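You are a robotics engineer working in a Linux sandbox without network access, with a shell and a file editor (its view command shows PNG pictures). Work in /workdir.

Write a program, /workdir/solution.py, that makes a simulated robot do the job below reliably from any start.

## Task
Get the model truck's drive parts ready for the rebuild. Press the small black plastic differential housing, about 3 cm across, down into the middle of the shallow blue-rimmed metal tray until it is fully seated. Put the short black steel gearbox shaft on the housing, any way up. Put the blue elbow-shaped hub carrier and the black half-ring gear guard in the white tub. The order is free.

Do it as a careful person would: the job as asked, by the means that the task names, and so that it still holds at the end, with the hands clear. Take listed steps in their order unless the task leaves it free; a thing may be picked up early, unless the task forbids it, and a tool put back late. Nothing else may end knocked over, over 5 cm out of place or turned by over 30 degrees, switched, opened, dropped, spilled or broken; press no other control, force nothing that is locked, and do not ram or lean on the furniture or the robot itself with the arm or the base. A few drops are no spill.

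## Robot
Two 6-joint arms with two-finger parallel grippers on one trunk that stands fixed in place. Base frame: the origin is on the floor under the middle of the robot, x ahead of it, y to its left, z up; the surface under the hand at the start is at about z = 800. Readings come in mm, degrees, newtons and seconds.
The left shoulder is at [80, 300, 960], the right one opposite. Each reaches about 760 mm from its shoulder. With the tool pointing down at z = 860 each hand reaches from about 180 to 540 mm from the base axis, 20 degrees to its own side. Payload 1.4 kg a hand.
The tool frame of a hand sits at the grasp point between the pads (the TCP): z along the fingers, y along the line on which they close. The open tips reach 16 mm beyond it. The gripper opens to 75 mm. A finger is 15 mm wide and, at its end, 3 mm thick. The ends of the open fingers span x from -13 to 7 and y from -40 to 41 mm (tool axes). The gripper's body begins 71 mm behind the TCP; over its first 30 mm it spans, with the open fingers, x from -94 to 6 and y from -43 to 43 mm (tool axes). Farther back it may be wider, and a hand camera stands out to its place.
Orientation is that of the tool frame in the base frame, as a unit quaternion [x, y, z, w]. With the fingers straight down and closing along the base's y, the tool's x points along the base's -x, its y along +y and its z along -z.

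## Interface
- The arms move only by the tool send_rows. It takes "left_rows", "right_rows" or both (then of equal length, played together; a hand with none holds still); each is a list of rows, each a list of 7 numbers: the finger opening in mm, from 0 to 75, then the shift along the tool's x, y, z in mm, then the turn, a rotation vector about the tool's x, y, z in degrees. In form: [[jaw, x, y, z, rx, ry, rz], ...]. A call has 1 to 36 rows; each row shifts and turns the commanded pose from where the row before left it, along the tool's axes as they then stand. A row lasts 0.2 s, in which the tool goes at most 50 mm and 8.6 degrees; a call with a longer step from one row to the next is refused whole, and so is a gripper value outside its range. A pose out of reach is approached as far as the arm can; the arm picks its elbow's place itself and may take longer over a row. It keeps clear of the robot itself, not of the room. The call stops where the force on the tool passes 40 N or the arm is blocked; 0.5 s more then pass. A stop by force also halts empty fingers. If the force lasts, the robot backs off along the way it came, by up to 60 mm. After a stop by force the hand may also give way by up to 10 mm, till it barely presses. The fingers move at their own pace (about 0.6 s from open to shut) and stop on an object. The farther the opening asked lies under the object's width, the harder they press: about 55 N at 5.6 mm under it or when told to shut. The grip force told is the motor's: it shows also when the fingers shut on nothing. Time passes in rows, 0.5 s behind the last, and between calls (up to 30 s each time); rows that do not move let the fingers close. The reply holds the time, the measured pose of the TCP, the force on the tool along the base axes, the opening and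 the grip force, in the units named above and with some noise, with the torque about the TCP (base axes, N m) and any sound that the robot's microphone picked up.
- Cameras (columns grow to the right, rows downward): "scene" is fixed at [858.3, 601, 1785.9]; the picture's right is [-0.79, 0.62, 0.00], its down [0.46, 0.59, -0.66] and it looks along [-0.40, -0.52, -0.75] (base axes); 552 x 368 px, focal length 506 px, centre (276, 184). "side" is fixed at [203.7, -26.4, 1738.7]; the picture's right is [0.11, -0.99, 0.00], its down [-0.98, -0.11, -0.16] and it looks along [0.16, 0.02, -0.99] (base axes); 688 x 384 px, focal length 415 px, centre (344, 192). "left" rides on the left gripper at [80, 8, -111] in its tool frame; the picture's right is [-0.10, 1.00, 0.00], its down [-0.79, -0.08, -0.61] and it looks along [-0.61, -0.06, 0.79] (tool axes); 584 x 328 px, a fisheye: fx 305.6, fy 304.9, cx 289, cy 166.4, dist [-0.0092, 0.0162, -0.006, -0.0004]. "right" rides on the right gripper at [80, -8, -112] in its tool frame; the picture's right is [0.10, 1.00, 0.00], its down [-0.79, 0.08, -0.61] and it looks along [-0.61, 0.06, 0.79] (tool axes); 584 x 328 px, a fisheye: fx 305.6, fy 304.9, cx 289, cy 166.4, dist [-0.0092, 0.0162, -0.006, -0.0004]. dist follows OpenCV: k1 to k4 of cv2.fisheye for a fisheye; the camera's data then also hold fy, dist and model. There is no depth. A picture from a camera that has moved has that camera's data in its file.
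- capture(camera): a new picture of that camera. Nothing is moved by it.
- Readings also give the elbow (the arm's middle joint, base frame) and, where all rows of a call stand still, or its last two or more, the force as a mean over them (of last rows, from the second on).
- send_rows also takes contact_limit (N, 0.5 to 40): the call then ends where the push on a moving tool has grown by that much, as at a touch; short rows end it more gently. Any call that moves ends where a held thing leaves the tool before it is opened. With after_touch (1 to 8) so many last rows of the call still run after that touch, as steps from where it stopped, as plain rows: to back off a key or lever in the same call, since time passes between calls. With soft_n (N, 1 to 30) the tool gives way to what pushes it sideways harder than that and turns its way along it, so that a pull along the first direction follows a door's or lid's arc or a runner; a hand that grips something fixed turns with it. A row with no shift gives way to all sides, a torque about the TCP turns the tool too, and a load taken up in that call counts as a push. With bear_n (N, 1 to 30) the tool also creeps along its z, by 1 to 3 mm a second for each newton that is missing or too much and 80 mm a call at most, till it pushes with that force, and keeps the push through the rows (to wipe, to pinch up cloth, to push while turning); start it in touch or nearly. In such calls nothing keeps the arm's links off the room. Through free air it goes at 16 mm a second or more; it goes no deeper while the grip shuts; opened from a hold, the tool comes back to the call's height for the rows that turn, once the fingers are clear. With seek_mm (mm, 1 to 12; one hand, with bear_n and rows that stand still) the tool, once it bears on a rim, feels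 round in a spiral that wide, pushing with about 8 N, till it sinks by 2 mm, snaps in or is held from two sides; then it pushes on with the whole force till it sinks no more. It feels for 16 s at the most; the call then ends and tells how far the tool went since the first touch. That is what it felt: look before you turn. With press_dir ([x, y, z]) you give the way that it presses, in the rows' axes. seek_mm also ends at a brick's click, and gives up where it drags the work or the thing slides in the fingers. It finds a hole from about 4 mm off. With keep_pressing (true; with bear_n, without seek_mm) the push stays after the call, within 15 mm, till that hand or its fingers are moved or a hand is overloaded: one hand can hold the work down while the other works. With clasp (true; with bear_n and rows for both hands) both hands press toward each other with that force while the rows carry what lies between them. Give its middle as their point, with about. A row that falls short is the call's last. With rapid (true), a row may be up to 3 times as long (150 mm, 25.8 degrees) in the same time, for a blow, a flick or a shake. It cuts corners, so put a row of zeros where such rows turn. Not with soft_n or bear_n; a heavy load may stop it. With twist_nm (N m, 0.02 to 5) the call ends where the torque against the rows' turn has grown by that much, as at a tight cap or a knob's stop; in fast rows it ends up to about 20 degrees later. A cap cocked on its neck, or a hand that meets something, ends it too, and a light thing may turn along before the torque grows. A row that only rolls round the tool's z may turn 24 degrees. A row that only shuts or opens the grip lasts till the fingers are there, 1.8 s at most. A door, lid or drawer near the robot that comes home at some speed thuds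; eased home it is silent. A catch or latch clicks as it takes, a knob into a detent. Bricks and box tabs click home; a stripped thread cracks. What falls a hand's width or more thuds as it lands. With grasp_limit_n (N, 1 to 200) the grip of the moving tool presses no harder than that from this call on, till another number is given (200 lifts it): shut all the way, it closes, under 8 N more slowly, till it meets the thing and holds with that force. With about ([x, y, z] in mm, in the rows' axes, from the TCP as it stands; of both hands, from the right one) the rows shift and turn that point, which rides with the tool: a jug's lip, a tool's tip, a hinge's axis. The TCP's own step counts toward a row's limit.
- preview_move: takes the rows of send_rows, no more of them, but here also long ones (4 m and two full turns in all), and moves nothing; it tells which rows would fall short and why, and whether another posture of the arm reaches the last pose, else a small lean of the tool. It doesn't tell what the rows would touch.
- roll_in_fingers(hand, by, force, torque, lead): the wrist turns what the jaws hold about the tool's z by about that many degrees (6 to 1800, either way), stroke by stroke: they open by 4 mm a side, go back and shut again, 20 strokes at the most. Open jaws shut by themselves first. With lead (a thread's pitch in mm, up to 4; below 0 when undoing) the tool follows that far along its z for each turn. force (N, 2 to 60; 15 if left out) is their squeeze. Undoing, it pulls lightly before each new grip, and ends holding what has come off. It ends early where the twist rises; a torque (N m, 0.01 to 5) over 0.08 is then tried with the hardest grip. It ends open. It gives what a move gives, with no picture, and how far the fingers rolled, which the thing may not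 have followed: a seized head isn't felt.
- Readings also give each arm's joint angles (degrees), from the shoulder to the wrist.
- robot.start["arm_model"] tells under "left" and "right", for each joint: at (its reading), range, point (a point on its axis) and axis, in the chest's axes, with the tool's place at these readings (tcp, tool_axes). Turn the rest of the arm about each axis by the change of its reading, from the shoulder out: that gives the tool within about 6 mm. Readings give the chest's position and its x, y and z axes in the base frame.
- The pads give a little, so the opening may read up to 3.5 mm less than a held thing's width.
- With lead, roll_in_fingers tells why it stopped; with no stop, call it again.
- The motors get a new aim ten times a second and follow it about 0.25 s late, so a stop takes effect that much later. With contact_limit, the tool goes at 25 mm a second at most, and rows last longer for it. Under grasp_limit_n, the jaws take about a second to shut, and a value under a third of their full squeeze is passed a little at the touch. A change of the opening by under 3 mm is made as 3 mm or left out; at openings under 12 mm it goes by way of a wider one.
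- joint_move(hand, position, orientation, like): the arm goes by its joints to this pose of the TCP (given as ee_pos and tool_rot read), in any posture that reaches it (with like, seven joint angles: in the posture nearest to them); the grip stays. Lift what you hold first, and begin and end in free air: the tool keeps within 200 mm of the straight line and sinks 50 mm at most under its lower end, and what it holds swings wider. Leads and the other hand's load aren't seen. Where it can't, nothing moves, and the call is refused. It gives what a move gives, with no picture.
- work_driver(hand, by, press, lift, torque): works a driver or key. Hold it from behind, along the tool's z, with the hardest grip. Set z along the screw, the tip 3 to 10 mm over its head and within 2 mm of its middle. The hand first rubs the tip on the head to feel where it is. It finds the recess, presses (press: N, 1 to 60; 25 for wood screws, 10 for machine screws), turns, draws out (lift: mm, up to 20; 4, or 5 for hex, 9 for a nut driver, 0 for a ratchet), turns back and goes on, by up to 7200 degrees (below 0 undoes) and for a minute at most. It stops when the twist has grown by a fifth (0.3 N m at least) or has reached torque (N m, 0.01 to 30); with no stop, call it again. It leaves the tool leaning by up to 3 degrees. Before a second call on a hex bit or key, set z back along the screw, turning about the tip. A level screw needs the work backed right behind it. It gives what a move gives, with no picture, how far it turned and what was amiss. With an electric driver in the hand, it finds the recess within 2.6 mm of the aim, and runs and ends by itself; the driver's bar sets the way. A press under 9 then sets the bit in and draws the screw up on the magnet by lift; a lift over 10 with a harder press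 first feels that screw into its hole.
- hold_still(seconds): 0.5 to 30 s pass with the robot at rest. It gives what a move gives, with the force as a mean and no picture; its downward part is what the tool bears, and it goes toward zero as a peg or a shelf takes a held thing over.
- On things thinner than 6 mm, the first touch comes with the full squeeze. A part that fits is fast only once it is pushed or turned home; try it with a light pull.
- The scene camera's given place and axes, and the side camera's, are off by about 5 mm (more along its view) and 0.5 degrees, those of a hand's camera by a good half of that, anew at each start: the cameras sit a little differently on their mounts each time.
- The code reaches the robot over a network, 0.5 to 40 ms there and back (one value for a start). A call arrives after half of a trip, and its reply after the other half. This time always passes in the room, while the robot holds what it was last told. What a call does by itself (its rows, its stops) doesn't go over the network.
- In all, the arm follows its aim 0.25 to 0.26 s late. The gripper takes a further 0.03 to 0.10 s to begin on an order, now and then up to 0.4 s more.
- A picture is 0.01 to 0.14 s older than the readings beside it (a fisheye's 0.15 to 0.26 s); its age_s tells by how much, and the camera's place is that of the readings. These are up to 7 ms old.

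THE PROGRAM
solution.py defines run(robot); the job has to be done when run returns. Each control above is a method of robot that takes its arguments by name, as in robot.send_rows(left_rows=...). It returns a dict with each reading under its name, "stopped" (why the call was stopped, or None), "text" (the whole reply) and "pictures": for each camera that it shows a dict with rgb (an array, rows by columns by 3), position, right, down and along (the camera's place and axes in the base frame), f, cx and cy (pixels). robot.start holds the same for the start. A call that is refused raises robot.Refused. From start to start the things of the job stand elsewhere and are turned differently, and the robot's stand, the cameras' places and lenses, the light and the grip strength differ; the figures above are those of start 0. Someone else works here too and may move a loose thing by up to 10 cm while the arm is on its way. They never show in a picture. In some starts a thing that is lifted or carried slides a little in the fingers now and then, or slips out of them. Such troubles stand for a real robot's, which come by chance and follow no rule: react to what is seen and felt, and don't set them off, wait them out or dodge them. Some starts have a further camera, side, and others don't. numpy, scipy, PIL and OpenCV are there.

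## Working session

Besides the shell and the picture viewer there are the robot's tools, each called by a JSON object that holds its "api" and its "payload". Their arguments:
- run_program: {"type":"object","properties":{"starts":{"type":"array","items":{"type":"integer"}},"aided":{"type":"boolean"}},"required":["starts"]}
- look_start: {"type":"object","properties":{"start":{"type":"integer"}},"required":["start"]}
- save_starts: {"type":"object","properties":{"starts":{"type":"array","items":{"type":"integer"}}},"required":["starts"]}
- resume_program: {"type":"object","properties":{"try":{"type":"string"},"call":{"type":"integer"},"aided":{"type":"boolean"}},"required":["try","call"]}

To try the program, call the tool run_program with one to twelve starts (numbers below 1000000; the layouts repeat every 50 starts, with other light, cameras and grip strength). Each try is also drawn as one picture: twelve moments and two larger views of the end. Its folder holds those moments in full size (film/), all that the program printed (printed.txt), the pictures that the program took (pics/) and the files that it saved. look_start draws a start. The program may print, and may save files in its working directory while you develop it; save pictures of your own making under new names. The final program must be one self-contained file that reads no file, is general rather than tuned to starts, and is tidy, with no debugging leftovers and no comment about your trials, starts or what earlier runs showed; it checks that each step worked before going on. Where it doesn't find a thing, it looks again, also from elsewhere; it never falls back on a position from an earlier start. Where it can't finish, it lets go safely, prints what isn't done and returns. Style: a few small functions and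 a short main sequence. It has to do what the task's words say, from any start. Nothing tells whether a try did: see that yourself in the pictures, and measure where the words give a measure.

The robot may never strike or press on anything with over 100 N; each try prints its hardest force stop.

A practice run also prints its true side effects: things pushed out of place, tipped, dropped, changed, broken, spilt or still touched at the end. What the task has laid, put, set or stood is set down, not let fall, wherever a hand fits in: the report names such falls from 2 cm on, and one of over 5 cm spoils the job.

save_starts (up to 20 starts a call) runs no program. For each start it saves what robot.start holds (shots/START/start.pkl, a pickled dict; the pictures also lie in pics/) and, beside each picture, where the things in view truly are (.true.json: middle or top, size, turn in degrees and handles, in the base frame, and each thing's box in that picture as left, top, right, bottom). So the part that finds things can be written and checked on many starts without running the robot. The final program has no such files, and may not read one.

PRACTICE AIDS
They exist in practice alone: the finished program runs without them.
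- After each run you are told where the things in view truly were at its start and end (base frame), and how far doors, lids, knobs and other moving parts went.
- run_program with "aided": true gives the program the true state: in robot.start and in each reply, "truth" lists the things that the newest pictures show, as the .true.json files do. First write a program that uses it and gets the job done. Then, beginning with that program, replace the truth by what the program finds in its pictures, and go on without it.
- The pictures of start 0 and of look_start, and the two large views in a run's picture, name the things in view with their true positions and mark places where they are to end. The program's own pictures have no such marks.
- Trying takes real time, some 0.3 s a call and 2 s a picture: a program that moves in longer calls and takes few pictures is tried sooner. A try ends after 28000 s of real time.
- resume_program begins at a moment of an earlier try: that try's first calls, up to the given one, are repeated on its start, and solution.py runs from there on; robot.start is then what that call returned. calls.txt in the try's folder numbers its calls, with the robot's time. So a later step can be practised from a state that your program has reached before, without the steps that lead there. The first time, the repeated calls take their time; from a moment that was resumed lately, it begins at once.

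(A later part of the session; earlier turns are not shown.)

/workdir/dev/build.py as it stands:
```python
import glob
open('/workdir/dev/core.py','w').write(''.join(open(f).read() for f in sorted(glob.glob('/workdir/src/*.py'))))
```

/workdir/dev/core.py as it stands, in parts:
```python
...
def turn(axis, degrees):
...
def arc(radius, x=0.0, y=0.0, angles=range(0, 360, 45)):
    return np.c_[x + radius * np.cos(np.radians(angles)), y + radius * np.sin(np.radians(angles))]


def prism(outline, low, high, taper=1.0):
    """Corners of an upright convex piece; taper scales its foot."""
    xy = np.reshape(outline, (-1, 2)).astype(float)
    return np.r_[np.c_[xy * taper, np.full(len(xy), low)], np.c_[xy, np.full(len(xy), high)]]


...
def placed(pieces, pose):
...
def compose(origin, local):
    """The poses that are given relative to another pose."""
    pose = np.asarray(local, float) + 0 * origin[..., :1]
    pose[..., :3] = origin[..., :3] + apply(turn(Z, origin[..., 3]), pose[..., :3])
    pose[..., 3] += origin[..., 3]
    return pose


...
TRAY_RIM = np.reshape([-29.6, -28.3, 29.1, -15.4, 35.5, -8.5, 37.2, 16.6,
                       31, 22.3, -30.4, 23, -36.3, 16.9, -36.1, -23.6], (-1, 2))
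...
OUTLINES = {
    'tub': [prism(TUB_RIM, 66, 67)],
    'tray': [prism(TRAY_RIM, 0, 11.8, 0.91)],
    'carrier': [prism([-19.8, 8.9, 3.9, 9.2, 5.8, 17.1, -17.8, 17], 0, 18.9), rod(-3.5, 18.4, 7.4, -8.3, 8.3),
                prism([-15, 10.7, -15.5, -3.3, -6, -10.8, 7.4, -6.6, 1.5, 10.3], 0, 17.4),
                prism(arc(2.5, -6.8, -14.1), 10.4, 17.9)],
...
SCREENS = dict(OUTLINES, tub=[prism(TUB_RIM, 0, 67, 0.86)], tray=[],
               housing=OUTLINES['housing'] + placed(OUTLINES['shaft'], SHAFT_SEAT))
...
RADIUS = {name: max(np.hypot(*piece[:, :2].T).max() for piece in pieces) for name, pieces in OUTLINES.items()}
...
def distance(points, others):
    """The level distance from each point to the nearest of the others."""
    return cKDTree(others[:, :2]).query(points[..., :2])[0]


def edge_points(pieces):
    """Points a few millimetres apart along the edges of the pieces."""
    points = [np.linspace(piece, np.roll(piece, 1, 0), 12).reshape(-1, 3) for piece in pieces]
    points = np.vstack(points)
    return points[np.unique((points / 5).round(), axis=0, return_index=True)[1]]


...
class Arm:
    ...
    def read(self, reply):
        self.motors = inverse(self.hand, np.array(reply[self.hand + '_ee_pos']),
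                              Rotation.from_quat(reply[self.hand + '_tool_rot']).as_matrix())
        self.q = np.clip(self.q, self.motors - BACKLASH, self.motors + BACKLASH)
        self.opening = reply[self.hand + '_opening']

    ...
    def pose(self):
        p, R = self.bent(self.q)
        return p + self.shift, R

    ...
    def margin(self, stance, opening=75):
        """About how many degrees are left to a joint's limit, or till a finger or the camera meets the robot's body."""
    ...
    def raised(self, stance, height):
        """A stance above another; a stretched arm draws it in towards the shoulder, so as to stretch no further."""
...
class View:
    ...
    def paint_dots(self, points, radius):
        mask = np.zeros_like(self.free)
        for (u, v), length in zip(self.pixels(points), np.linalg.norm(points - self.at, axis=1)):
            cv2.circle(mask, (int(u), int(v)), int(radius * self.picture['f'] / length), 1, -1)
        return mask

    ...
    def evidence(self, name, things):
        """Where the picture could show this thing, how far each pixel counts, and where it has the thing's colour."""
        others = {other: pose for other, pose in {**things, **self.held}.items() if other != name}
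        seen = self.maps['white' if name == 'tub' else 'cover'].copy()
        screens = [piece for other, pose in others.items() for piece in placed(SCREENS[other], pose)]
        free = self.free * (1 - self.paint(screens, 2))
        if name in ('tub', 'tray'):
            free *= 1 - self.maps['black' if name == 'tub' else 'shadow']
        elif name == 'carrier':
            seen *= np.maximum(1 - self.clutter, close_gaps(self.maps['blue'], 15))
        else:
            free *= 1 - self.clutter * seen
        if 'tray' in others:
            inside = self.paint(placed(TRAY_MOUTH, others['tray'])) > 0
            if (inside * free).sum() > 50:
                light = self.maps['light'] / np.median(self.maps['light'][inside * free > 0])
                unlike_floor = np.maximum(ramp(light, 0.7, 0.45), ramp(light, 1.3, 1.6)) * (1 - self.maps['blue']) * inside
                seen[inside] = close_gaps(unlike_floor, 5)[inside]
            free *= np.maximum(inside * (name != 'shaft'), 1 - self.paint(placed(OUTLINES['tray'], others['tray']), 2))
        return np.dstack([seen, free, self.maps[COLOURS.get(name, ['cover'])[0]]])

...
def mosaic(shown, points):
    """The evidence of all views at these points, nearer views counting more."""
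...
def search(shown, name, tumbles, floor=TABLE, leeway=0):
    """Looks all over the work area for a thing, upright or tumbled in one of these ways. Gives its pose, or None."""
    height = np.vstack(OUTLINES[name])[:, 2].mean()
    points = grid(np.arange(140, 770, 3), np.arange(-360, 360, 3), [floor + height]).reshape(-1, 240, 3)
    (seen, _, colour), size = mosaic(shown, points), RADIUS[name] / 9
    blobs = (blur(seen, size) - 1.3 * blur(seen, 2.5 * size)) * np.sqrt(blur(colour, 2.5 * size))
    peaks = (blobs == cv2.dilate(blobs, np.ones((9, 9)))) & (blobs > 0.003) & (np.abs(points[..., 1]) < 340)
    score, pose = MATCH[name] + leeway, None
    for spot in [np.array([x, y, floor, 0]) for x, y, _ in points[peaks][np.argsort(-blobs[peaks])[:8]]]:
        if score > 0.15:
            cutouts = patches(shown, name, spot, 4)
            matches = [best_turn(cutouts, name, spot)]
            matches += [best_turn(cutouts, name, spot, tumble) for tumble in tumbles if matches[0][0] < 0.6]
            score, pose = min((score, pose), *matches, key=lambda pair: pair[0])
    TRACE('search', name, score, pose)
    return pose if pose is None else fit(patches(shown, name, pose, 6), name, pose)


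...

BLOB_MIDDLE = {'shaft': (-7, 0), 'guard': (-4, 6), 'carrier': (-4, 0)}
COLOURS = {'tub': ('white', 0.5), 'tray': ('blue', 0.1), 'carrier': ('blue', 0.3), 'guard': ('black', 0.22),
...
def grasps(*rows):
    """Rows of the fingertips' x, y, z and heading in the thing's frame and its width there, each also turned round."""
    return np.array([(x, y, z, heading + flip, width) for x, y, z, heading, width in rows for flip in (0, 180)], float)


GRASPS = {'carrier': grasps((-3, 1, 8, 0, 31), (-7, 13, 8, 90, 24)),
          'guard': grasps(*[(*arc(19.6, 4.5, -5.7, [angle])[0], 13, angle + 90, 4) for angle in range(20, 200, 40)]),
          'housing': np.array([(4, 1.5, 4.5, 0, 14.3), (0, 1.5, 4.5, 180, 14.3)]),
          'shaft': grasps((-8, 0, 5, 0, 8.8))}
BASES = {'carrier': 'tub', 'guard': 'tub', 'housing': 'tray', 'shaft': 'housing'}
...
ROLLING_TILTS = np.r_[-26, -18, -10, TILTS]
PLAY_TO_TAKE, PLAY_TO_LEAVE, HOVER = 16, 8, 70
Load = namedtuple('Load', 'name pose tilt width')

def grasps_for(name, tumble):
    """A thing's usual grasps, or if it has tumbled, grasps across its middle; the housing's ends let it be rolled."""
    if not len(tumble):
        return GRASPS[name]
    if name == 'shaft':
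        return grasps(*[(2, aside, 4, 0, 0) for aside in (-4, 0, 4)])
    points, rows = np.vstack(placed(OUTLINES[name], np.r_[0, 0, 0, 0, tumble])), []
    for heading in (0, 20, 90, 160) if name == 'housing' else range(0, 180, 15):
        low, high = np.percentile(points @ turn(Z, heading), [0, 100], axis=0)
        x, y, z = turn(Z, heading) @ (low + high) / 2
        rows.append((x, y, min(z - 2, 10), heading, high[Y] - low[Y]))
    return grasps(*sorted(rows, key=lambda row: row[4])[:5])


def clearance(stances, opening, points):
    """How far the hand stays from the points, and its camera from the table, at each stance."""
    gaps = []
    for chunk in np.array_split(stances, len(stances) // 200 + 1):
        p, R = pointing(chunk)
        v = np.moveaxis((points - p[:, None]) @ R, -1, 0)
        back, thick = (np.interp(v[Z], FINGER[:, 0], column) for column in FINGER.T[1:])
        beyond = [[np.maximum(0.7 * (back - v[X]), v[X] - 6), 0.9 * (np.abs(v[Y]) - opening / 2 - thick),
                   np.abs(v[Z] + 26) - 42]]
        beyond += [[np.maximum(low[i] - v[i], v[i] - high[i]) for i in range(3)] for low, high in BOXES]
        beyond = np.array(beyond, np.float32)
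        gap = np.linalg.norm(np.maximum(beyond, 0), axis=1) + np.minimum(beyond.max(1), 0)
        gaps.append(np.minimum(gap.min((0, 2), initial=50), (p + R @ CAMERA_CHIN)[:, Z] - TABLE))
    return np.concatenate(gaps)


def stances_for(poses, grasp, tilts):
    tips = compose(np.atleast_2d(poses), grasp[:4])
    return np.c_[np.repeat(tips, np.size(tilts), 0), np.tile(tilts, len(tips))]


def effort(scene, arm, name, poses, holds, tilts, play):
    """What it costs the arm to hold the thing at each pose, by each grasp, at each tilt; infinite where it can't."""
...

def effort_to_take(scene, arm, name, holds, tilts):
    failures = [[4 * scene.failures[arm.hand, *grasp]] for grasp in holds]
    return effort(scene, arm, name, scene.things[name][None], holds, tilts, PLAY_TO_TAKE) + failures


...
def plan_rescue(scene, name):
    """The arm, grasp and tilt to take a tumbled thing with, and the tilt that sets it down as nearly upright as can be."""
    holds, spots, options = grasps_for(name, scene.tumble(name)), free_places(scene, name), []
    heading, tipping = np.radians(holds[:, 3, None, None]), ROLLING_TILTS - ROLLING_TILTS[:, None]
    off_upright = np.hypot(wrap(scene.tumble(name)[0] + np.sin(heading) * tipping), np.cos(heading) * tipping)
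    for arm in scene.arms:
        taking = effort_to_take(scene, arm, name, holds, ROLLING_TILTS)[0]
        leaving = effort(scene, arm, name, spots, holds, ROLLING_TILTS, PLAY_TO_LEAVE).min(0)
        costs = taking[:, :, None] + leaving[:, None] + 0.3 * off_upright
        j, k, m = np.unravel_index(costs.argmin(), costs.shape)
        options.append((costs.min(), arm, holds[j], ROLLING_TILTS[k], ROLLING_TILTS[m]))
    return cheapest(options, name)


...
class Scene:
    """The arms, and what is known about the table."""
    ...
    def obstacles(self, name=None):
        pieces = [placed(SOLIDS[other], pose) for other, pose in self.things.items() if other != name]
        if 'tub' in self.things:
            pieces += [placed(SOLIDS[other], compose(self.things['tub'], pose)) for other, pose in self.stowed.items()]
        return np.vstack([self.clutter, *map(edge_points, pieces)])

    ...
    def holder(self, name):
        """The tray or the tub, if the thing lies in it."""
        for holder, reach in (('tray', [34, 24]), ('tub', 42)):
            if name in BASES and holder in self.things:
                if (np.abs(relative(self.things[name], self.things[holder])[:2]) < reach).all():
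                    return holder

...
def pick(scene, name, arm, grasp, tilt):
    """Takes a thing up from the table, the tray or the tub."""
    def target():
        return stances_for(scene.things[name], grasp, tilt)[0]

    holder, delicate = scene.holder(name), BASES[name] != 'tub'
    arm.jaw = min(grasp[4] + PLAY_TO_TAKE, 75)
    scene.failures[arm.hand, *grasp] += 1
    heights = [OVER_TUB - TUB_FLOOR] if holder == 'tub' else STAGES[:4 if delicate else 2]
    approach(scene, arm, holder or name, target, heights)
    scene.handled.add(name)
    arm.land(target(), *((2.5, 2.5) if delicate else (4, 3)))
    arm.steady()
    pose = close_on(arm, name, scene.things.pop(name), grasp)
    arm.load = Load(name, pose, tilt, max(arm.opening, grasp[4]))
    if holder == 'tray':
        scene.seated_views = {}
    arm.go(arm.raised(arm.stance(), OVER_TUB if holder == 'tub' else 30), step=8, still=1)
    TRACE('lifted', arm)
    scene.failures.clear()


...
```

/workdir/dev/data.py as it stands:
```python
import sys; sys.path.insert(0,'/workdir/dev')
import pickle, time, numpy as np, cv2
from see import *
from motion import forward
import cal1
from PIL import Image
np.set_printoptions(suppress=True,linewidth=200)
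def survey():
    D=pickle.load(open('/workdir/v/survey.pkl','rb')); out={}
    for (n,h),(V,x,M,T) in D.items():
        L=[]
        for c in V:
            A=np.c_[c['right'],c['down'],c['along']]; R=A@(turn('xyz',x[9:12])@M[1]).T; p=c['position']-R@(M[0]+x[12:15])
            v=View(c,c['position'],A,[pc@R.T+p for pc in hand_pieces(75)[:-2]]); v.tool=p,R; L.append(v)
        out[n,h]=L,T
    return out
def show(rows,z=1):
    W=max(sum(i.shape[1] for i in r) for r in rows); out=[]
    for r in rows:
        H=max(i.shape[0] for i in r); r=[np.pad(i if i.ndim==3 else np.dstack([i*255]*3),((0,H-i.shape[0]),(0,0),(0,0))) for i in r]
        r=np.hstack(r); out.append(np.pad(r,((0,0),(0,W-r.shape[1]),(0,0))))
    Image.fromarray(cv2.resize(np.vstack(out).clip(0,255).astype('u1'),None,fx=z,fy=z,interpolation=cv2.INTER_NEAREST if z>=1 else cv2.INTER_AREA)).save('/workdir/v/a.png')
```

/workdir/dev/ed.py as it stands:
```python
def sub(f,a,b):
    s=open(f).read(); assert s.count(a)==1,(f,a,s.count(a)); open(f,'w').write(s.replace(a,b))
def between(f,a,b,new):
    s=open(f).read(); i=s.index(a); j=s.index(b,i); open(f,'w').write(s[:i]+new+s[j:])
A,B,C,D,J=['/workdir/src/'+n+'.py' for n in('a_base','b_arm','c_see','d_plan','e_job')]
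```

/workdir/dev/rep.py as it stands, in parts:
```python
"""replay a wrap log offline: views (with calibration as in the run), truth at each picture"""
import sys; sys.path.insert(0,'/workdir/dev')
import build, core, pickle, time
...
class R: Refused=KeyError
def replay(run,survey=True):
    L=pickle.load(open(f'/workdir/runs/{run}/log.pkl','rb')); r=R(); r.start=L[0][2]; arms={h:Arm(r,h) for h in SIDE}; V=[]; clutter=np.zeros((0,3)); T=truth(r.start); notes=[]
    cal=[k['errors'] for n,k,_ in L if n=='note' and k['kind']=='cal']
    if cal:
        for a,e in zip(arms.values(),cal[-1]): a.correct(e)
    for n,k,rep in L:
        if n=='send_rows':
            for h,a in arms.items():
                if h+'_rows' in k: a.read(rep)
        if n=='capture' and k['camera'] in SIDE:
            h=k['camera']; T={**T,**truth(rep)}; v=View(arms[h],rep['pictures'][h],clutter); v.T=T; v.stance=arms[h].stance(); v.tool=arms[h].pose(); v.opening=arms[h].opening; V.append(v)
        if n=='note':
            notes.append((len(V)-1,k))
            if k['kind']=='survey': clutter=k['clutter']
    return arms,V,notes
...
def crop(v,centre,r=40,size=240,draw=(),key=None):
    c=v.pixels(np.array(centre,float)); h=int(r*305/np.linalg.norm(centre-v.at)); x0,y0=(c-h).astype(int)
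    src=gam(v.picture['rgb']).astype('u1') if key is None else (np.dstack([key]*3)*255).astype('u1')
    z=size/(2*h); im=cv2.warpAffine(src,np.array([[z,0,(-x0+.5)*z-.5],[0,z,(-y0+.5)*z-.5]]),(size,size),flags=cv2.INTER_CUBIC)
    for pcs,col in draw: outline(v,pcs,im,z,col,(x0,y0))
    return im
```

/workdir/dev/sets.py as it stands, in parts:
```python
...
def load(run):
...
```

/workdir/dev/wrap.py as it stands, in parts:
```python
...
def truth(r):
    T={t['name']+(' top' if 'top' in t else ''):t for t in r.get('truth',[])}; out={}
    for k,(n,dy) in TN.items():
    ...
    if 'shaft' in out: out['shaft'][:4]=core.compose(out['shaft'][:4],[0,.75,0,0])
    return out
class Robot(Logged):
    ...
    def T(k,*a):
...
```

```bash
cd /workdir; for s in 87; do echo == $s; sed -n '/FAULT/,$p' runs/059_start$s/trace.txt | grep -v ' land \|0.30 None'| cut -c1-150 | head -90; done
```

```text
== 87
FAULT dropped, rel [ -5.3  -5.7 -12.  -21. ] tilt 66.0
c72 p30 search housing 0.17 [661.5  72.8 800.  540.3  66.   -0. ] err [-5.5  1.8 12.  18.3] tilt 66
c79 p32  refit tray s 0.11 err [-0.4 -1.7  0.3 -0. ] tilt 0
c79 p32 search housing 0.17 [664.7  70.6 800.  181.4  66.    0. ] err [-2.3 -0.4 12.  19.4] tilt 66
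c79 p32 PLAN housing 58.3 left [  0.5   0.1   7.5 180.   17.9] 45 34
c83 p33  refit tray s 0.33 err [-5.9 -0.7  0.1 -2.4] tilt 0
c85 p34  refit tray s 0.14 err [-3.6 -1.1 -0.5 -1.9] tilt 0
c87 p35  refit tray s 0.13 err [-1.8 -1.3 -1.4 -1.8] tilt 0
c89 p36  refit tray s 0.14 err [-0.5 -1.5 -2.  -1.4] tilt 0
c92 p36  gripped b43 15.0 [1.2 0.3] [  5.    0.3  -9.6 -53.2] tilt 97
c93 p36  lifted 13.3 [  3.8   0.9 -11.1 -46.2] tilt 91
c93 p36 PLAN housing 4.1 left [  -0.7    0.1    7.8 -180.    17.9] 34 None [360.   0. 800. 105.]
c103 p36  placed b105 14.6 [  3.3   0.8 -11.3 -46.8] tilt 92
c105 p36  released housing rel [ -6.5  -8.7 -12.   -9. ] tilt 66.0
c110 p38 search housing 0.27 [280.4 -64.5 800.   90.3] err [-81.6 -56.5  12.    6.3] tilt 66
c110 p38 PLAN housing 23.8 left [  0.    1.5   4.5 180.   14.3] 40 tray [  0.   0.   2. 320.]
c113 p39  refit housing s 0.69 err [-80.9 -56.   12.1  -4.3] tilt 66
the housing is not where it was
c123 p43 search housing 0.15 [ 662.5 -190.6  800.   357.8] err [ 300.5 -182.6   12.   -86.2] tilt 66
c123 p43 PLAN housing 33.8 right [ 4.   1.5  4.5  0.  14.3] 40 None [380.   0. 800.  30.]
c126 p44  refit housing s 0.20 err [ 286.3 -176.    11.8  -86. ] tilt 66
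the housing is not where it was
c131 p46 search housing 0.16 [ 644.5 -184.1  800.   357.4] err [ 282.5 -176.1   12.   -86.6] tilt 66
c131 p46 PLAN housing inf left [ 0.5 -0.5  4.7  0.  19.3] -26 -26
the housing cannot be brought to the tray
c195 p76  refit tray s 1.36 err [322.2  66.9  -2.   85.3] tilt 0
the tray is not where it was
c199 p78 search tray 0.25 None 
c204 p80 search tray 0.25 None 
c216 p86 search tray 0.05 [354.2  -4.5 800.  452.7] err [ 1.2 -2.5  0.  -0.3] tilt 0
c216 p86 search housing 0.19 [365.2  -8.  800.  463.8] err [ 3.2  0.  12.  19.8] tilt 66
c224 p88  refit tray s 0.12 err [-1.3 -0.4  1.3 -0.3] tilt 0
c224 p88 search housing 0.20 [362.2  -8.1 800.  107.8  66.   -0. ] err [ 0.2 -0.1 12.  23.8] tilt 66
c224 p88 PLAN housing 19.9 left [  0.5   0.1   7.5 270.   30.8] 0 45
c228 p89  refit tray s 0.12 err [-0.2 -0.1  1.4 -0.3] tilt 0
c230 p90  refit tray s 0.12 err [-0.3 -0.5  1.3 -0.6] tilt 0
c232 p91  refit tray s 0.12 err [-0.3 -0.6  1.4 -0.6] tilt 0
c234 p92  refit tray s 0.12 err [-0.3 -0.7  1.5 -0.7] tilt 0
c240 p92  gripped b65 17.3 [-0.4  6.1] [ -1.3  -4.1 -14.1 -57.5] tilt 90
missed the housing
c247 p94 search housing 0.18 [365.  -26.  800.  456.7] err [ 1.  -1.  12.  24.7] tilt 66
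c254 p96  refit tray s 0.11 err [-0.9 -1.   2.1  0.7] tilt 0
c254 p96 search housing 0.21 [364.6 -25.9 800.   96.8  66.    0. ] err [ 0.6 -0.9 12.  24.8] tilt 66
c254 p96 PLAN housing 47.7 left [  0.7  -0.8   7.5 160.   23. ] 20 10
c258 p97  refit tray s 0.11 err [-1.7 -1.2  2.1  0.2] tilt 0
c260 p98  refit tray s 0.12 err [-1.5 -1.7  1.9  0.4] tilt 0
c262 p99  refit tray s 0.12 err [-1.6 -1.7  1.8  0.3] tilt 0
c264 p100  refit tray s 0.12 err [-1.5 -1.9  1.6  0.3] tilt 0
c266 p100  gripped b76 15.0 [-0.4  0.3] [ -7.4  -0.8 -11.6 -66.2] tilt 92
c267 p100  lifted 13.3 [ -8.    0.4 -13.  -68.1] tilt 94
c267 p100 PLAN housing 6.6 left [  1.1  -0.9   7.8 160.   23. ] 10 None [440.   0. 800. 165.]
c275 p100  placed b52 14.6 [ -6.    1.4  -9.1 -66.9] tilt 92
c277 p100  released housing rel [-14.6 -11.2 -12.   -8. ] tilt 66.0
c343 p130  refit tray s 1.43 err [-59.8 -15.3   1.6 -42.6] tilt 0
the tray is not where it was
c347 p132 search tray 0.06 [417.3   6.7 800.  129. ] err [ 1.3  1.7  0.  -1. ] tilt 0
c356 p136 search housing 0.30 [434.5   1.1 800.  313.9] err [   0.5    0.1   12.  -168.1] tilt 66
c362 p138  refit tray s 0.13 err [-0.5 -0.4  1.5 -0.2] tilt 0
c362 p138 search housing 0.25 [434.    1.5 800.  317.3] err [  -0.     0.5   12.  -164.7] tilt 66
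c362 p138 PLAN housing 36.7 right [ 0.5 -0.5  4.7 90.  30.8] 20 20
c367 p139  refit tray s 0.11 err [-1.   0.7  1.4 -0.7] tilt 0
c369 p140  refit tray s 0.12 err [-0.9  0.8  1.2 -0.7] tilt 0
c371 p141  refit tray s 0.12 err [-1.   1.   1.1 -0.6] tilt 0
c373 p142  refit tray s 0.12 err [-1.   1.1  1.  -0.7] tilt 0
c378 p142  gripped b66 35.7 [-1.3  2.2] [  2.2   0.9 -13.5 160. ] tilt 66
right arm: the housing has shifted in the fingers
c379 p142 PLAN housing 9.5 right [ 0.5 -1.8  6.9 90.  35.7] 20 None [ 360. -100.  800.  330.]
c388 p142  placed b103 31.6 [  0.9   1.2  -9.7 148. ] tilt 67
c390 p142  released housing rel [-14.8 -14.7   2.   10. ] tilt 0.0
c455 p172  refit tray s 1.36 err [ 82.7 108.9   1.  -22.9] tilt 0
the tray is not where it was
c459 p174 search tray 0.17 [ 337.3 -103.7  800.   152.2] err [ 0.3  0.3 -0.   0.2] tilt 0
c459 p174 search housing 0.21 [356.5 -98.3 800.  167.7] err [-0.5 -0.3 -2.   5.7] tilt 0
c464 p176  refit tray s 0.13 err [-1.1 -0.2  1.3  0.1] tilt 0
c464 p176 search housing 0.23 [284.2 -72.4 800.   93.6] err [-72.8  25.6  -2.  -68.4] tilt 0
c464 p176 PLAN housing 20.6 right [ 4.   1.5  4.5  0.  14.3] 10 tray [  0.   0.   2. 280.]
c468 p177  refit housing s 0.57 err [-74.8  21.4  -2.  -67.9] tilt 0
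c470 p178  refit housing s 0.67 err [-74.1  21.1  -2.  -67.3] tilt 0
the housing is not where it was
c475 p180 search housing 0.13 [ 662.3 -190.1  800.   357.8] err [ 305.3  -92.1   -2.  -164.2] tilt 0
c475 p180 PLAN housing 33.6 right [-0.4 -1.1  4.7 20.  21.3] 34 34
c478 p181  refit housing s 0.93 err [289.2 -83.8  -2.  179.2] tilt 0
the housing is not where it was
c483 p183 search housing 0.14 [ 645.4 -184.8  800.   357.1] err [ 288.4  -86.8   -2.  -164.9] tilt 0
c483 p183 PLAN housing inf left [ 0.5 -0.5  4.7  0.  19.3] -26 -26
the housing cannot be brought to the tray
The housing is NOT in its place.
calls 484 pics 184 t 1187.0 real 2014
```

```bash
cd /workdir; cat > /tmp/v2.py <<'EOF'
import sys; sys.path.insert(0,'/workdir/dev')
from rep import *
rows=[]
arms,V,notes=replay('059_start87'); ims=[]
for i,c in ((38,(280,-64,806)),(43,(662,-190,806)),(46,(644,-184,806))):
    for j in (i-1,i):
        v=V[j]; ims.append(np.vstack([crop(v,np.array(c,float),60,200),crop(v,np.array(c,float),60,200,key=v.maps['cover']*(1-.6*v.clutter)+.2*v.clutter)]))
rows.append(np.hstack(ims)); ims=[]
A=[(V,31),(V,32)]
arms,W,notes=replay('059_start77'); A+=[(W,35),(W,36)]
arms,U,notes=replay('059_start83'); A+=[(U,35),(U,36)]
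for VV,j in A:
    v=VV[j]; c=v.T['tray'][:3]+[0,0,6]; ev=v.evidence('housing',{'tray':v.T['tray'][:4]})
    ims.append(np.vstack([crop(v,c,45,200),crop(v,c,45,200,key=ev[...,0]*(0.4+0.6*ev[...,1])+0.25*(1-ev[...,1]))]))
rows.append(np.hstack(ims))
cv2.imwrite('/tmp/a.png',np.vstack(rows)[...,::-1])
EOF
python /tmp/v2.py; grep -h FAULT runs/059_start119/trace.txt runs/059_start81/trace.txt; grep -h 'search\|PLAN\|gripped\|missed' runs/059_start119/trace.txt runs/059_start81/trace.txt | cut -c1-140
```

```text
FAULT dropped, rel [ -6.2   7.9   1.  -46. ] tilt 26.0
FAULT dropped, rel [-1.2 -1.9  2.  -8. ] tilt 0.0
FAULT dropped, rel [ 0.3  2.   2.  83. ] tilt 0.0
c50 p23 PLAN housing 4.4 left [ 4.   1.5  4.5  0.  14.3] 40 tray [  0.   0.   2. 280.]
c62 p27  gripped b108 15.0 [1.  1.1] [ 0.5 -0.6  0.3  2.3] tilt 1
c63 p27 PLAN housing 3.1 left [ 5.   1.5  5.6  0.  15. ] 40 tray [  0.   0.   2. 280.]
c72 p30 search housing 0.22 [575.8  -0.9 800.  696.6] err [ 1.8 -0.9 -1.   7.6] tilt 26
c80 p32 search housing 0.23 [574.1   0.8 800.  693.1] err [ 0.1  0.8 -1.   4.1] tilt 26
c80 p32 PLAN housing 22.0 left [  0.9  -0.8   4.7 340.   25.2] 34 34
c95 p36  gripped b41 12.2 [2.6 0.2] [  1.1  -1.  -12.8 -65.1] tilt 90
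c96 p36 PLAN housing 4.2 left [  3.4  -1.7   4.9 -20.   25.2] 34 None [360.   0. 800. 300.]
c110 p38 search housing 0.09 [363.1   0.4 800.  282.4  66.   -0. ] err [-0.9  0.4 15.  24.4] tilt 66
c116 p40 search housing 0.07 [363.4  -0.1 800.  281.6  66.    0. ] err [-0.6 -0.1 15.  23.6] tilt 66
c116 p40 PLAN housing 3.8 right [ 0.5  0.1  7.5 90.  30.8] 40 -26
c129 p44  gripped b105 30.2 [0.4 1.2] [  1.3  -1.2 -12.5 -24.3] tilt 66
c130 p44 PLAN housing 7.1 right [ 0.5  0.5  8.7 90.  30.8] -26 None [360.   0. 800. 210.]
c141 p46 search housing 0.08 [360.2  -1.2 800.  210.5] err [0.2 0.8 0.  0.5] tilt 0
c141 p46 PLAN housing 5.1 left [  0.    1.5   4.5 180.   14.3] 34 tray [  0.   0.   2. 110.]
c153 p50  gripped b79 14.0 [0.6 0.7] [ 0.8 -0.8 -2.1 -0.4] tilt 0
c154 p50 PLAN housing 3.0 left [  -0.6    1.5    5.2 -180.    14.3] 34 tray [  0.   0.   2. 110.]
c50 p23 search shaft 0.22 [339.7 -35.6 800.  295.9] err [-2.   0.1 -0.  -2.1] tilt 0
c50 p23 PLAN housing 4.5 left [ 4.   1.5  4.5  0.  14.3] 27 tray [  0.   0.   2. 280.]
c62 p27  gripped b121 15.1 [0.6 0.7] [-0.2 -0.1 -0.7  2.7] tilt 0
c63 p27 PLAN housing 3.2 left [ 4.6  1.5  5.2  0.  15.1] 27 tray [  0.   0.   2. 280.]
c72 p30 search housing 0.12 [563.1  28.4 800.   92.1] err [-0.9 -0.6 -2.   3.1] tilt 0
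c79 p32 search housing 0.14 [564.1  28.8 800.  451. ] err [ 0.1 -0.2 -2.   2. ] tilt 0
c79 p32 PLAN housing 13.5 left [  0.    1.5   4.5 180.   14.3] 34 tray [ 0.  0.  2. 90.]
c92 p36  gripped b28 14.2 [-0.7  0.8] [-2.4 -1.1  1.8  3.1] tilt 1
c93 p36 PLAN housing 2.0 left [   0.7    1.5    5.3 -180.    14.3] 34 tray [ 0.  0.  2. 90.]
c102 p39 search housing 0.14 [559.4  29.9 800.  543.3] err [-0.6 -0.1 -2.   2.3] tilt 0
c109 p41 search housing 0.11 [559.9  29.5 800.  183.1] err [-0.1 -0.5 -2.   2.1] tilt 0
c109 p41 PLAN housing 4.1 left [  0.    1.5   4.5 180.   14.3] 27 tray [ 0.  0.  2. 90.]
c122 p45  gripped b41 13.9 [-1.3  0.6] [ 0.5  1.4  0.9 -0.7] tilt 4
c123 p45 PLAN housing 1.7 left [   1.3    1.5    5.1 -180.    14.3] 27 tray [ 0.  0.  2. 90.]
```

View /tmp/a.png

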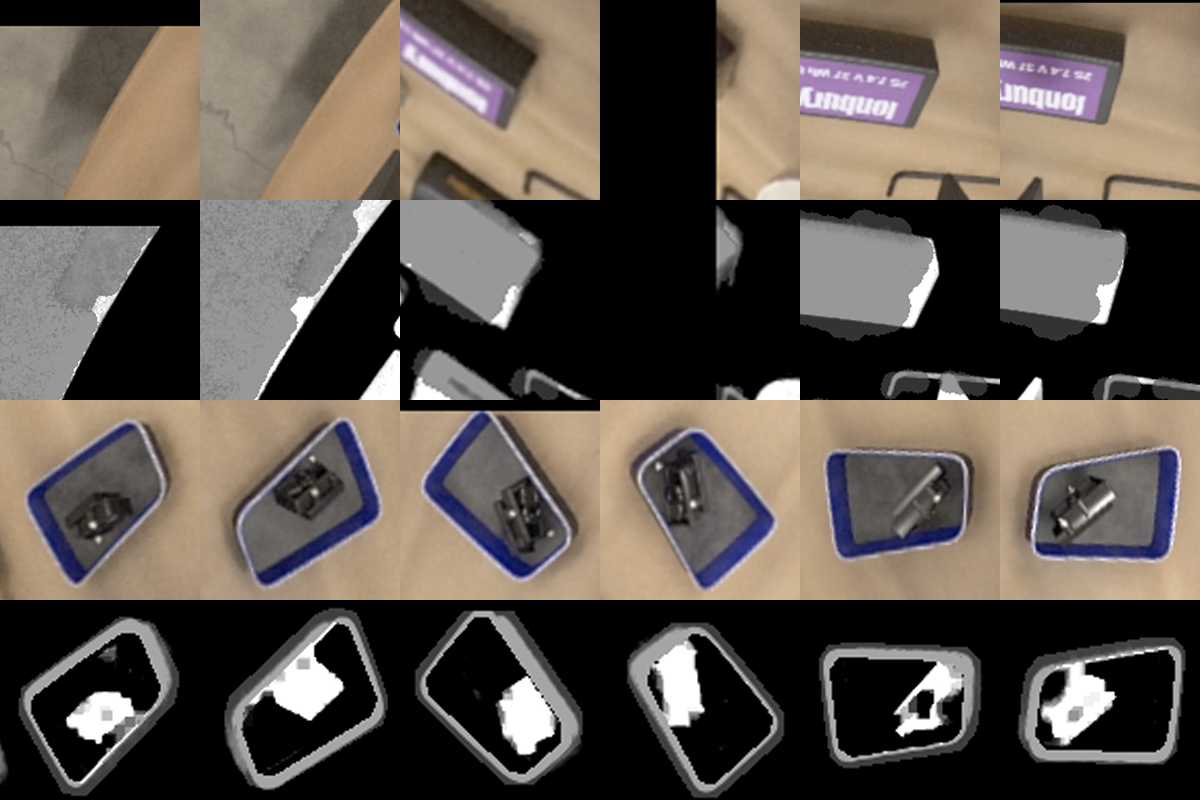

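```bash
cd /workdir; cat dev/t_regr.py | head -50; cat dev/t_false2.py | head -30; cat > dev/t_intray.py <<'EOF'
"""which grasps get at a housing that lies anywhere in the tray"""
import sys,glob; sys.path.insert(0,'/workdir/dev')
from rep import *
def scenes():
    for s in range(40):
        st=pickle.load(open(f'/workdir/shots/{s}/start.pkl','rb')); T={}
        import json
        for f in glob.glob(f'/workdir/shots/{s}/pics/*.true.json'):
            j=json.load(open(f)); T.update(truth({'truth':j if isinstance(j,list) else j.get('things',j)}))
        r=R(); r.start=st; sc=Scene(r); sc.things={n:T[n][:4] for n in ('tub','tray')}; yield s,sc
floor=cv2.convexHull((TRAY_RIM*0.85).astype(np.float32))
def sample(rng):
    while 1:
        tum=[(0,0),(66,0),(180,0),(246,0)][rng.choice(4,p=[.55,.25,.1,.1])]; p=np.r_[rng.uniform(-25,25),rng.uniform(-18,18),2,rng.uniform(0,360),tum]
        pts=np.vstack(placed(OUTLINES['housing'],p))
        if min(cv2.pointPolygonTest(floor,(float(x),float(y)),True) for x,y,_ in pts)>-1: return p
if __name__=='__main__':
    rng=np.random.default_rng(0); out=[]
    for s,sc in scenes():
        for _ in range(4):
            p=sample(rng); pose=sc.things['housing']=compose(sc.things['tray'],p); pts=np.vstack(placed(OUTLINES['housing'],np.r_[0,0,0,0,p[4:]]))
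            obs=sc.obstacles('housing'); obs=obs[distance(obs,pose[None])<60+2*(obs[:,2]-800)]; res={}
            for play in (16,8):
              for dz in (0,2):
                best=np.full(12,-9.)
                for k,h in enumerate(range(0,180,15)):
                    lo,hi=np.percentile(pts@turn(Z,h),[0,100],axis=0); x,y,z=turn(Z,h)@(lo+hi)/2
                    for g in grasps((x,y,min(z-2,10)+dz,h,hi[1]-lo[1])):
                        st=stances_for(pose,g,ROLLING_TILTS)
                        for arm in sc.arms:
                            m=np.minimum(arm.margin(st,g[4]+play),arm.margin(arm.raised(st,HOVER))+3)>3
                            if m.any(): best[k]=max(best[k],clearance(st[m],g[4]+play,obs).max())
                res[play,dz]=best
            out.append(res)
    for key in out[0]:
        b=np.array([r[key] for r in out])
        for nm,idx in (('0,90',[0,6]),('all',range(12))):
            g=b[:,list(idx)].max(1); print(key,nm,[(t,round((g>t).mean(),2)) for t in (-2,0,1,2,4)])
EOF
export OMP_NUM_THREADS=1 OPENBLAS_NUM_THREADS=1; time python dev/t_intray.py
```

```text
import sys,glob,os; sys.path.insert(0,'/workdir/dev')
from rep import *
from multiprocessing import Pool
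def one(d):
    run=os.path.basename(d); arms,V,notes=replay(run); out=[]
    new=View.evidence
    def old(v,name,things):
        c=v.clutter; v.clutter=0*c; e=new(v,'housing' if name=='carrier' else name,{('x' if 0 else n):p for n,p in things.items() if n!=name}); v.clutter=c
        if name=='carrier': e[...,2]=v.maps['blue']
        return e
    for j,k in notes:
        if k['kind']=='refit' and k['name'] in BASES and k['name'] in k['truth'] and len(k['start'])==4:
            n=k['name']; t=k['truth'][n]
            if np.linalg.norm((k['start']-t[:4])[:2])>8: continue
            r=[]
            for ev in (old,new):
                View.evidence=ev; p,b=refit([V[j]],n,k['start'],k['things']); r+=[*(p-t[:4])[:2],wrap(p[3]-t[3]),np.nan if b is None else b]
            View.evidence=new; out.append((n,run,j,r))
    things=[k['things'] for j,k in notes if k['kind']=='survey'][0]; got=[]; core.TRACE=lambda k,*a: got.append(a[1])
    p=search([(v,v.evidence('carrier',{n:things[n] for n in('tub','tray')})) for v in V[:24]],'carrier',[]); core.TRACE=lambda *a:None
    print(run[-2:],'%.2f'%got[-1],p-things['carrier'] if p is not None else None,end='; ',flush=True)
    return out
if __name__=='__main__':
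    with Pool(2) as p: S=sum(p.map(one,sorted(glob.glob('/workdir/runs/053*')+glob.glob('/workdir/runs/046*'))),[])
    np.set_printoptions(precision=2); print()
    for n in BASES:
        r=np.array([s[3] for s in S if s[0]==n]); print(n,len(r),'rms',np.sqrt(np.nanmean(r**2,0)),'max',np.nanmax(np.abs(r),0),'nan',np.isnan(r).sum(0)[[3,7]])
        for s in S:
            if s[0]==n and (np.hypot(s[3][0]-s[3][4],s[3][1]-s[3][5])>1.5 or s[3][7]>s[3][3]+.15): print('   ',s[1],s[2],np.array(s[3]))
from rep import *
for run in sys.argv[1:]:
    arms,V,N=replay(run); th=[k for i,k in N if k['kind']=='survey'][0]; out=[]
    for name in ('guard','carrier','housing'):
        things={k:p for k,p in th['things'].items() if k!=name}; S=[]; core.TRACE=lambda *a:S.append(a)
        SCREENS['x']=OUTLINES[name]; things['x']=th['things'][name]; old=MATCH[name]; MATCH[name]=.6; t0=time.time()
        for vs in (V[3:5],V[:24]):
            search(vs,name,things,TUMBLES[name]); p=S[-1][3]
            out.append('%s %.2f'%(name,S[-1][2])+('' if p is None or S[-1][2]>.4 else ' %s d%.0f'%(p.round(),distance(p,th['clutter']))))
        MATCH[name]=old; out.append('%.0fs'%(time.time()-t0))
    print(run,' | '.join(out))
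(16, 0) 0,90 [(-2, np.float64(0.76)), (0, np.float64(0.46)), (1, np.float64(0.36)), (2, np.float64(0.26)), (4, np.float64(0.11))]
(16, 0) all [(-2, np.float64(0.89)), (0, np.float64(0.65)), (1, np.float64(0.54)), (2, np.float64(0.41)), (4, np.float64(0.24))]
(16, 2) 0,90 [(-2, np.float64(0.81)), (0, np.float64(0.52)), (1, np.float64(0.41)), (2, np.float64(0.32)), (4, np.float64(0.12))]
(16, 2) all [(-2, np.float64(0.92)), (0, np.float64(0.7)), (1, np.float64(0.59)), (2, np.float64(0.49)), (4, np.float64(0.27))]
(8, 0) 0,90 [(-2, np.float64(0.91)), (0, np.float64(0.78)), (1, np.float64(0.68)), (2, np.float64(0.53)), (4, np.float64(0.28))]
(8, 0) all [(-2, np.float64(0.98)), (0, np.float64(0.9)), (1, np.float64(0.84)), (2, np.float64(0.69)), (4, np.float64(0.49))]
(8, 2) 0,90 [(-2, np.float64(0.95)), (0, np.float64(0.83)), (1, np.float64(0.71)), (2, np.float64(0.57)), (4, np.float64(0.36))]
(8, 2) all [(-2, np.float64(0.99)), (0, np.float64(0.92)), (1, np.float64(0.87)), (2, np.float64(0.76)), (4, np.float64(0.55))]
real	0m14.893s
user	0m14.376s
sys	0m0.148s
```

```bash
cd /workdir; cat > /tmp/e4.py <<'EOF'
import sys; sys.path.insert(0,'/workdir/dev')
from ed import *
sub(C,'''    peaks = (blobs == cv2.dilate(blobs, np.ones((9, 9)))) & (blobs > 0.003) & (np.abs(points[..., 1]) < 340)
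''','''    within_reach = (np.abs(points[..., :2]) < [715, 340]).all(-1)
    peaks = (blobs == cv2.dilate(blobs, np.ones((9, 9)))) & (blobs > 0.003) & within_reach
''')
sub(C,"free *= 1 - self.clutter * seen","free *= 1 - SOFT * self.clutter * seen")
sub(C,"BLOB_MIDDLE = {","SOFT = 1.0\nBLOB_MIDDLE = {")
between(D,'def grasps_for(','def clearance(','''def grasps_for(name, tumble):
    """A thing's usual grasps, or if it has tumbled, the narrowest across its middle; the housing's ends let it be rolled."""
    if not len(tumble):
        return GRASPS[name]
    if name == 'shaft':
        return grasps(*[(2, aside, 4, 0, 8) for aside in (-4, 0, 4)])
    points, rows = np.vstack(placed(OUTLINES[name], np.r_[0, 0, 0, 0, tumble])), []
    for heading in range(0, 180, 15):
        low, high = np.percentile(points @ turn(Z, heading), [0, 100], axis=0)
        x, y, z = turn(Z, heading) @ (low + high) / 2
        rows.append((x, y, min(z - 2, 10), heading, high[Y] - low[Y]))
    return grasps(*sorted(rows, key=lambda row: row[4])[:None if name == 'housing' else 5])


''')
sub(D,'''def effort_to_take(scene, arm, name, holds, tilts):
    failures = [[4 * scene.failures[arm.hand, *grasp]] for grasp in holds]
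    return effort(scene, arm, name, scene.things[name][None], holds, tilts, PLAY_TO_TAKE) + failures
''','''def play_to_take(scene, name):
    return TIGHT_PLAY if scene.holder(name) == 'tray' else WIDE_PLAY


def effort_to_take(scene, arm, name, holds, tilts):
    failures = [[4 * scene.failures[arm.hand, *grasp]] for grasp in holds]
    return effort(scene, arm, name, scene.things[name][None], holds, tilts, play_to_take(scene, name)) + failures
''')
sub(J,'grasp[4] + PLAY_TO_TAKE','grasp[4] + play_to_take(scene, name)')
for f in (D,J):
    s=open(f).read().replace('PLAY_TO_TAKE','WIDE_PLAY').replace('PLAY_TO_LEAVE','TIGHT_PLAY'); open(f,'w').write(s)
sub(D,'''    for arm in scene.arms:
        taking = effort_to_take(scene, arm, name, holds, ROLLING_TILTS)[0]
''','''    preference = off_upright * (0.03 if scene.holder(name) else 0.3) + 7 * np.abs(np.sin(2 * heading))
    for arm in scene.arms:
        taking = effort_to_take(scene, arm, name, holds, ROLLING_TILTS)[0]
''')
sub(D,"leaving[:, None] + 0.3 * off_upright","leaving[:, None] + preference")
EOF
python /tmp/e4.py; python dev/build.py; cat > dev/t_false3.py <<'EOF'
"""best false match in pairs of later views, by softness of the clutter mask"""
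import sys,glob; sys.path.insert(0,'/workdir/dev')
from rep import *
out=[]
for run in sys.argv[2:]:
    arms,V,N=replay(run); sv=[(i,k) for i,k in N if k['kind']=='survey'][0]; S=[]; core.TRACE=lambda *a:S.append(a)
    idx=[j for j in range(sv[0]+2,len(V)) if V[j].opening>70 and V[j-1].opening>70][:60]
    idx=[idx[i] for i in np.unique(np.linspace(0,len(idx)-1,4).astype(int))]; line=run
    for v in V[:24]: v.clutter=v.paint_dots(sv[1]['clutter'],9)
    for j in idx+[5,10,17,22]:
        for name in ('housing','shaft','guard'):
            things={k:p[:4] for k,p in V[j].T.items() if k!=name}; SCREENS['x']=[prism(arc(RADIUS[name]+4),0,22)]; things['x']=np.r_[V[j].T[name][:2],800,0]; row=[]
            for soft in (1,.7,.5):
                core.SOFT=soft; search([(v,v.evidence(name,things)) for v in V[j-1:j+1]],name,[],leeway=.2); row.append(S[-1][2])
                if soft==1: p=S[-1][3]
                if row[0]>.4: row=row*3; break
            out.append((run,j,name,row,p))
            if min(row)<.3: print(run,j,name,np.round(row,2).tolist(),p,flush=True)
pickle.dump(out,open(f'/workdir/v/false_{sys.argv[1]}.pkl','wb'))
EOF
export OMP_NUM_THREADS=1 OPENBLAS_NUM_THREADS=1
timeout 560 python dev/t_false3.py a 059_start87 058_start69 058_start64 058_start66 053_start55 053_start60 > /tmp/fa.txt 2>&1 &
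timeout 560 python dev/t_false3.py b 059_start77 059_start83 058_start70 058_start73 053_start62 046_start39 > /tmp/fb.txt 2>&1; wait; cat /tmp/fa.txt /tmp/fb.txt
```

```text
059_start87 30 housing [0.1899999976158142, 0.44999998807907104, 0.44999998807907104] [ 641.6 -365.8  800.   543.6]
059_start87 58 housing [0.18000000715255737, 0.2800000011920929, 0.4300000071525574] [ 657.3 -191.   800.   356.2]
059_start87 58 shaft [0.20000000298023224, 0.3199999928474426, 0.4000000059604645] [ 661.4 -187.1  800.   172.8]
059_start87 108 housing [0.25, 0.20999999344348907, 0.2199999988079071] [ 635.6 -181.1  800.   357.8]
059_start87 108 shaft [0.2800000011920929, 0.3700000047683716, 0.3700000047683716] [ 287.1 -173.1  800.   438.8]
059_start87 10 shaft [0.2800000011920929, 0.41999998688697815, 0.49000000953674316] [ 624.7 -342.6  800.   477.7]
059_start87 17 shaft [0.1899999976158142, 0.3799999952316284, 0.46000000834465027] [ 648.4 -188.8  800.   534.7]
058_start69 31 shaft [0.30000001192092896, 0.20000000298023224, 0.2199999988079071] [697.4  23.3 800.  590.1]
058_start69 65 shaft [0.18, 0.5, 0.4] [235.7 176.2 800.  277.5]
058_start64 31 shaft [0.17000000178813934, 0.18000000715255737, 0.18000000715255737] [709.4  81.5 800.  263.2]
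058_start64 37 shaft [0.18000000715255737, 0.1899999976158142, 0.20000000298023224] [708.5  81.3 800.  624.3]
058_start64 17 shaft [0.12999999523162842, 0.15000000596046448, 0.1599999964237213] [709.8  81.9 800.  619. ]
058_start66 59 housing [0.17000000178813934, 0.30000001192092896, 0.3799999952316284] [660.7 -38.  800.  537.9]
058_start66 59 shaft [0.23999999463558197, 0.27000001072883606, 0.27000001072883606] [662.7 -43.8 800.  179.7]
058_start66 5 shaft [0.1899999976158142, 0.38999998569488525, 0.3799999952316284] [656.9 -38.6 800.  174.4]
053_start60 5 housing [0.23999999463558197, 0.3400000035762787, 0.3400000035762787] [710.9 -85.6 800.  575.7]
059_start77 17 shaft [0.3700000047683716, 0.38999998569488525, 0.2800000011920929] [680.5 152.8 800.  550.6]
059_start77 22 shaft [0.25, 0.3700000047683716, 0.47999998927116394] [678.  153.  800.  186.5]
058_start70 29 shaft [0.1599999964237213, 0.4300000071525574, 0.4699999988079071] [656.8 135.8 800.  617.1]
058_start70 35 shaft [0.18000000715255737, 0.20999999344348907, 0.2199999988079071] [656.8 135.2 800.  619. ]
058_start70 45 shaft [0.23999999463558197, 0.4099999964237213, 0.3700000047683716] [692.4 203.5 800.  349.7]
058_start70 55 shaft [0.20999999344348907, 0.3100000023841858, 0.3199999928474426] [683.4 203.1 800.  187.1]
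058_start70 22 shaft [0.3199999928474426, 0.30000001192092896, 0.3400000035762787] [699.2 200.5 800.  336.7]
058_start73 29 shaft [0.20000000298023224, 0.20000000298023224, 0.20000000298023224] [659.2  80.6 800.  626. ]
058_start73 35 shaft [0.1899999976158142, 0.1899999976158142, 0.1899999976158142] [659.3  80.6 800.  625. ]
058_start73 17 shaft [0.20999999344348907, 0.25999999046325684, 0.2800000011920929] [712.5 107.6 800.  388.5]
058_start73 22 shaft [0.20000000298023224, 0.4000000059604645, 0.3700000047683716] [610.2 150.2 800.  348.3]
053_start62 17 shaft [0.33000001311302185, 0.1899999976158142, 0.20000000298023224] [ 662.7 -146.   800.   641.9]
```

```bash
cd /workdir; cat > /tmp/t5.py <<'EOF'
import sys,glob; sys.path.insert(0,'/workdir/dev')
from rep import *
o=sum([pickle.load(open(f'/workdir/v/false_{a}.pkl','rb')) for a in 'ab'],[])
o=[x for x in o if x[3][0]<.36 and x[4] is not None]
rng=np.random.default_rng(0); bare=[]
for run in sorted({x[0] for x in o}):
    L=pickle.load(open(f'/workdir/runs/{run}/log.pkl','rb'))
    arms,V,N=replay(run); sv=[k for i,k in N if k['kind']=='survey'][0]
    shown=[(v,v.evidence('clutter',sv['things'])) for v in V[:24]]; out=[]
    for r,j,name,row,p in o:
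        if r==run:
            pts=edge_points(placed(OUTLINES[name],p)); m=mosaic(shown,pts[None])[0][0]
            out.append('%s %.2f: %.2f d%.0f'%(name[0],row[0],m.mean(),distance(p[None],sv['clutter'])[0]))
    print(run,' | '.join(out))
    for _ in range(150):
        p=np.array([rng.uniform(250,680),rng.uniform(-220,260),800,rng.uniform(0,360)]); pts=edge_points(placed(OUTLINES['shaft'],p))
        bare.append((distance(pts,sv['clutter']).min(),mosaic(shown,pts[None])[0][0].mean(),distance(p[None],sv['clutter'])[0]))
b=np.array(bare)
for lo,hi in ((0,5),(5,10),(10,20),(20,40),(40,999)):
    k=(b[:,0]>=lo)&(b[:,0]<hi); print(lo,hi,k.sum(),np.percentile(b[k,1],[50,90,97,100]).round(2).tolist())
EOF
python /tmp/t5.py
```

```text
046_start39 s 0.31: 0.67 d11
053_start60 h 0.24: 0.57 d10 | s 0.35: 0.48 d17 | s 0.33: 0.49 d10
053_start62 s 0.33: 0.37 d12
058_start64 h 0.33: 0.21 d99 | s 0.17: 0.61 d9 | h 0.36: 0.21 d99 | s 0.18: 0.58 d10 | s 0.13: 0.69 d8 | s 0.32: 0.57 d9
058_start66 s 0.33: 0.11 d23 | h 0.17: 0.40 d10 | s 0.24: 0.24 d16 | s 0.19: 0.44 d11
058_start69 h 0.36: 0.70 d6 | s 0.30: 0.53 d12 | s 0.18: 0.45 d7
058_start70 s 0.16: 0.47 d6 | s 0.18: 0.47 d6 | s 0.24: 0.71 d9 | s 0.21: 0.60 d9 | s 0.33: 0.84 d9 | s 0.32: 0.61 d12
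058_start73 s 0.20: 0.70 d11 | s 0.19: 0.70 d11 | s 0.33: 0.46 d13 | s 0.34: 0.42 d13 | s 0.21: 0.28 d16 | s 0.20: 0.22 d14
059_start77 s 0.31: 0.31 d10 | s 0.25: 0.35 d11
059_start83 s 0.33: 0.26 d10 | s 0.34: 0.75 d7
059_start87 h 0.19: 0.04 d26 | h 0.18: 0.70 d6 | s 0.20: 0.52 d9 | h 0.25: 0.31 d13 | s 0.28: 0.33 d13 | s 0.28: 0.07 d12 | s 0.19: 0.81 d8
0 5 165 [0.86, 1.0, 1.0, 1.0]
5 10 33 [0.13, 0.37, 0.48, 0.66]
10 20 106 [0.02, 0.09, 0.15, 0.41]
20 40 134 [0.0, 0.01, 0.03, 0.23]
40 999 1212 [0.0, 0.01, 0.06, 0.31]
```

```bash
cd /workdir; cat > /tmp/t6.py <<'EOF'
import sys,glob; sys.path.insert(0,'/workdir/dev')
from rep import *
D={n:[] for n in BASES}; seen=set()
for d in sorted(glob.glob('/workdir/runs/0[345]*'))[::-1]:
    s=int(d.split('start')[1])%50
    if s in seen or int(d.split('/')[-1][:3])<37: continue
    try: L=pickle.load(open(d+'/log.pkl','rb')); sv=[k for n,k,_ in L if n=='note' and k['kind']=='survey'][0]
    except Exception: continue
    seen.add(s)
    for n in BASES:
        if n in sv['things']: D[n].append(int(distance(sv['things'][n][None],sv['clutter'])[0]))
for n in D: print(n,len(D[n]),sorted(D[n])[:10])
print(distance(np.zeros((2,3)),np.zeros((0,3))))
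EOF
python /tmp/t6.py
```

```text
carrier 39 [35, 36, 50, 53, 55, 58, 67, 78, 83, 87]
guard 40 [32, 33, 34, 38, 38, 39, 39, 41, 41, 44]
housing 40 [65, 77, 78, 79, 81, 82, 83, 84, 85, 88]
shaft 40 [56, 62, 65, 82, 92, 93, 93, 99, 110, 115]
[inf inf]
```

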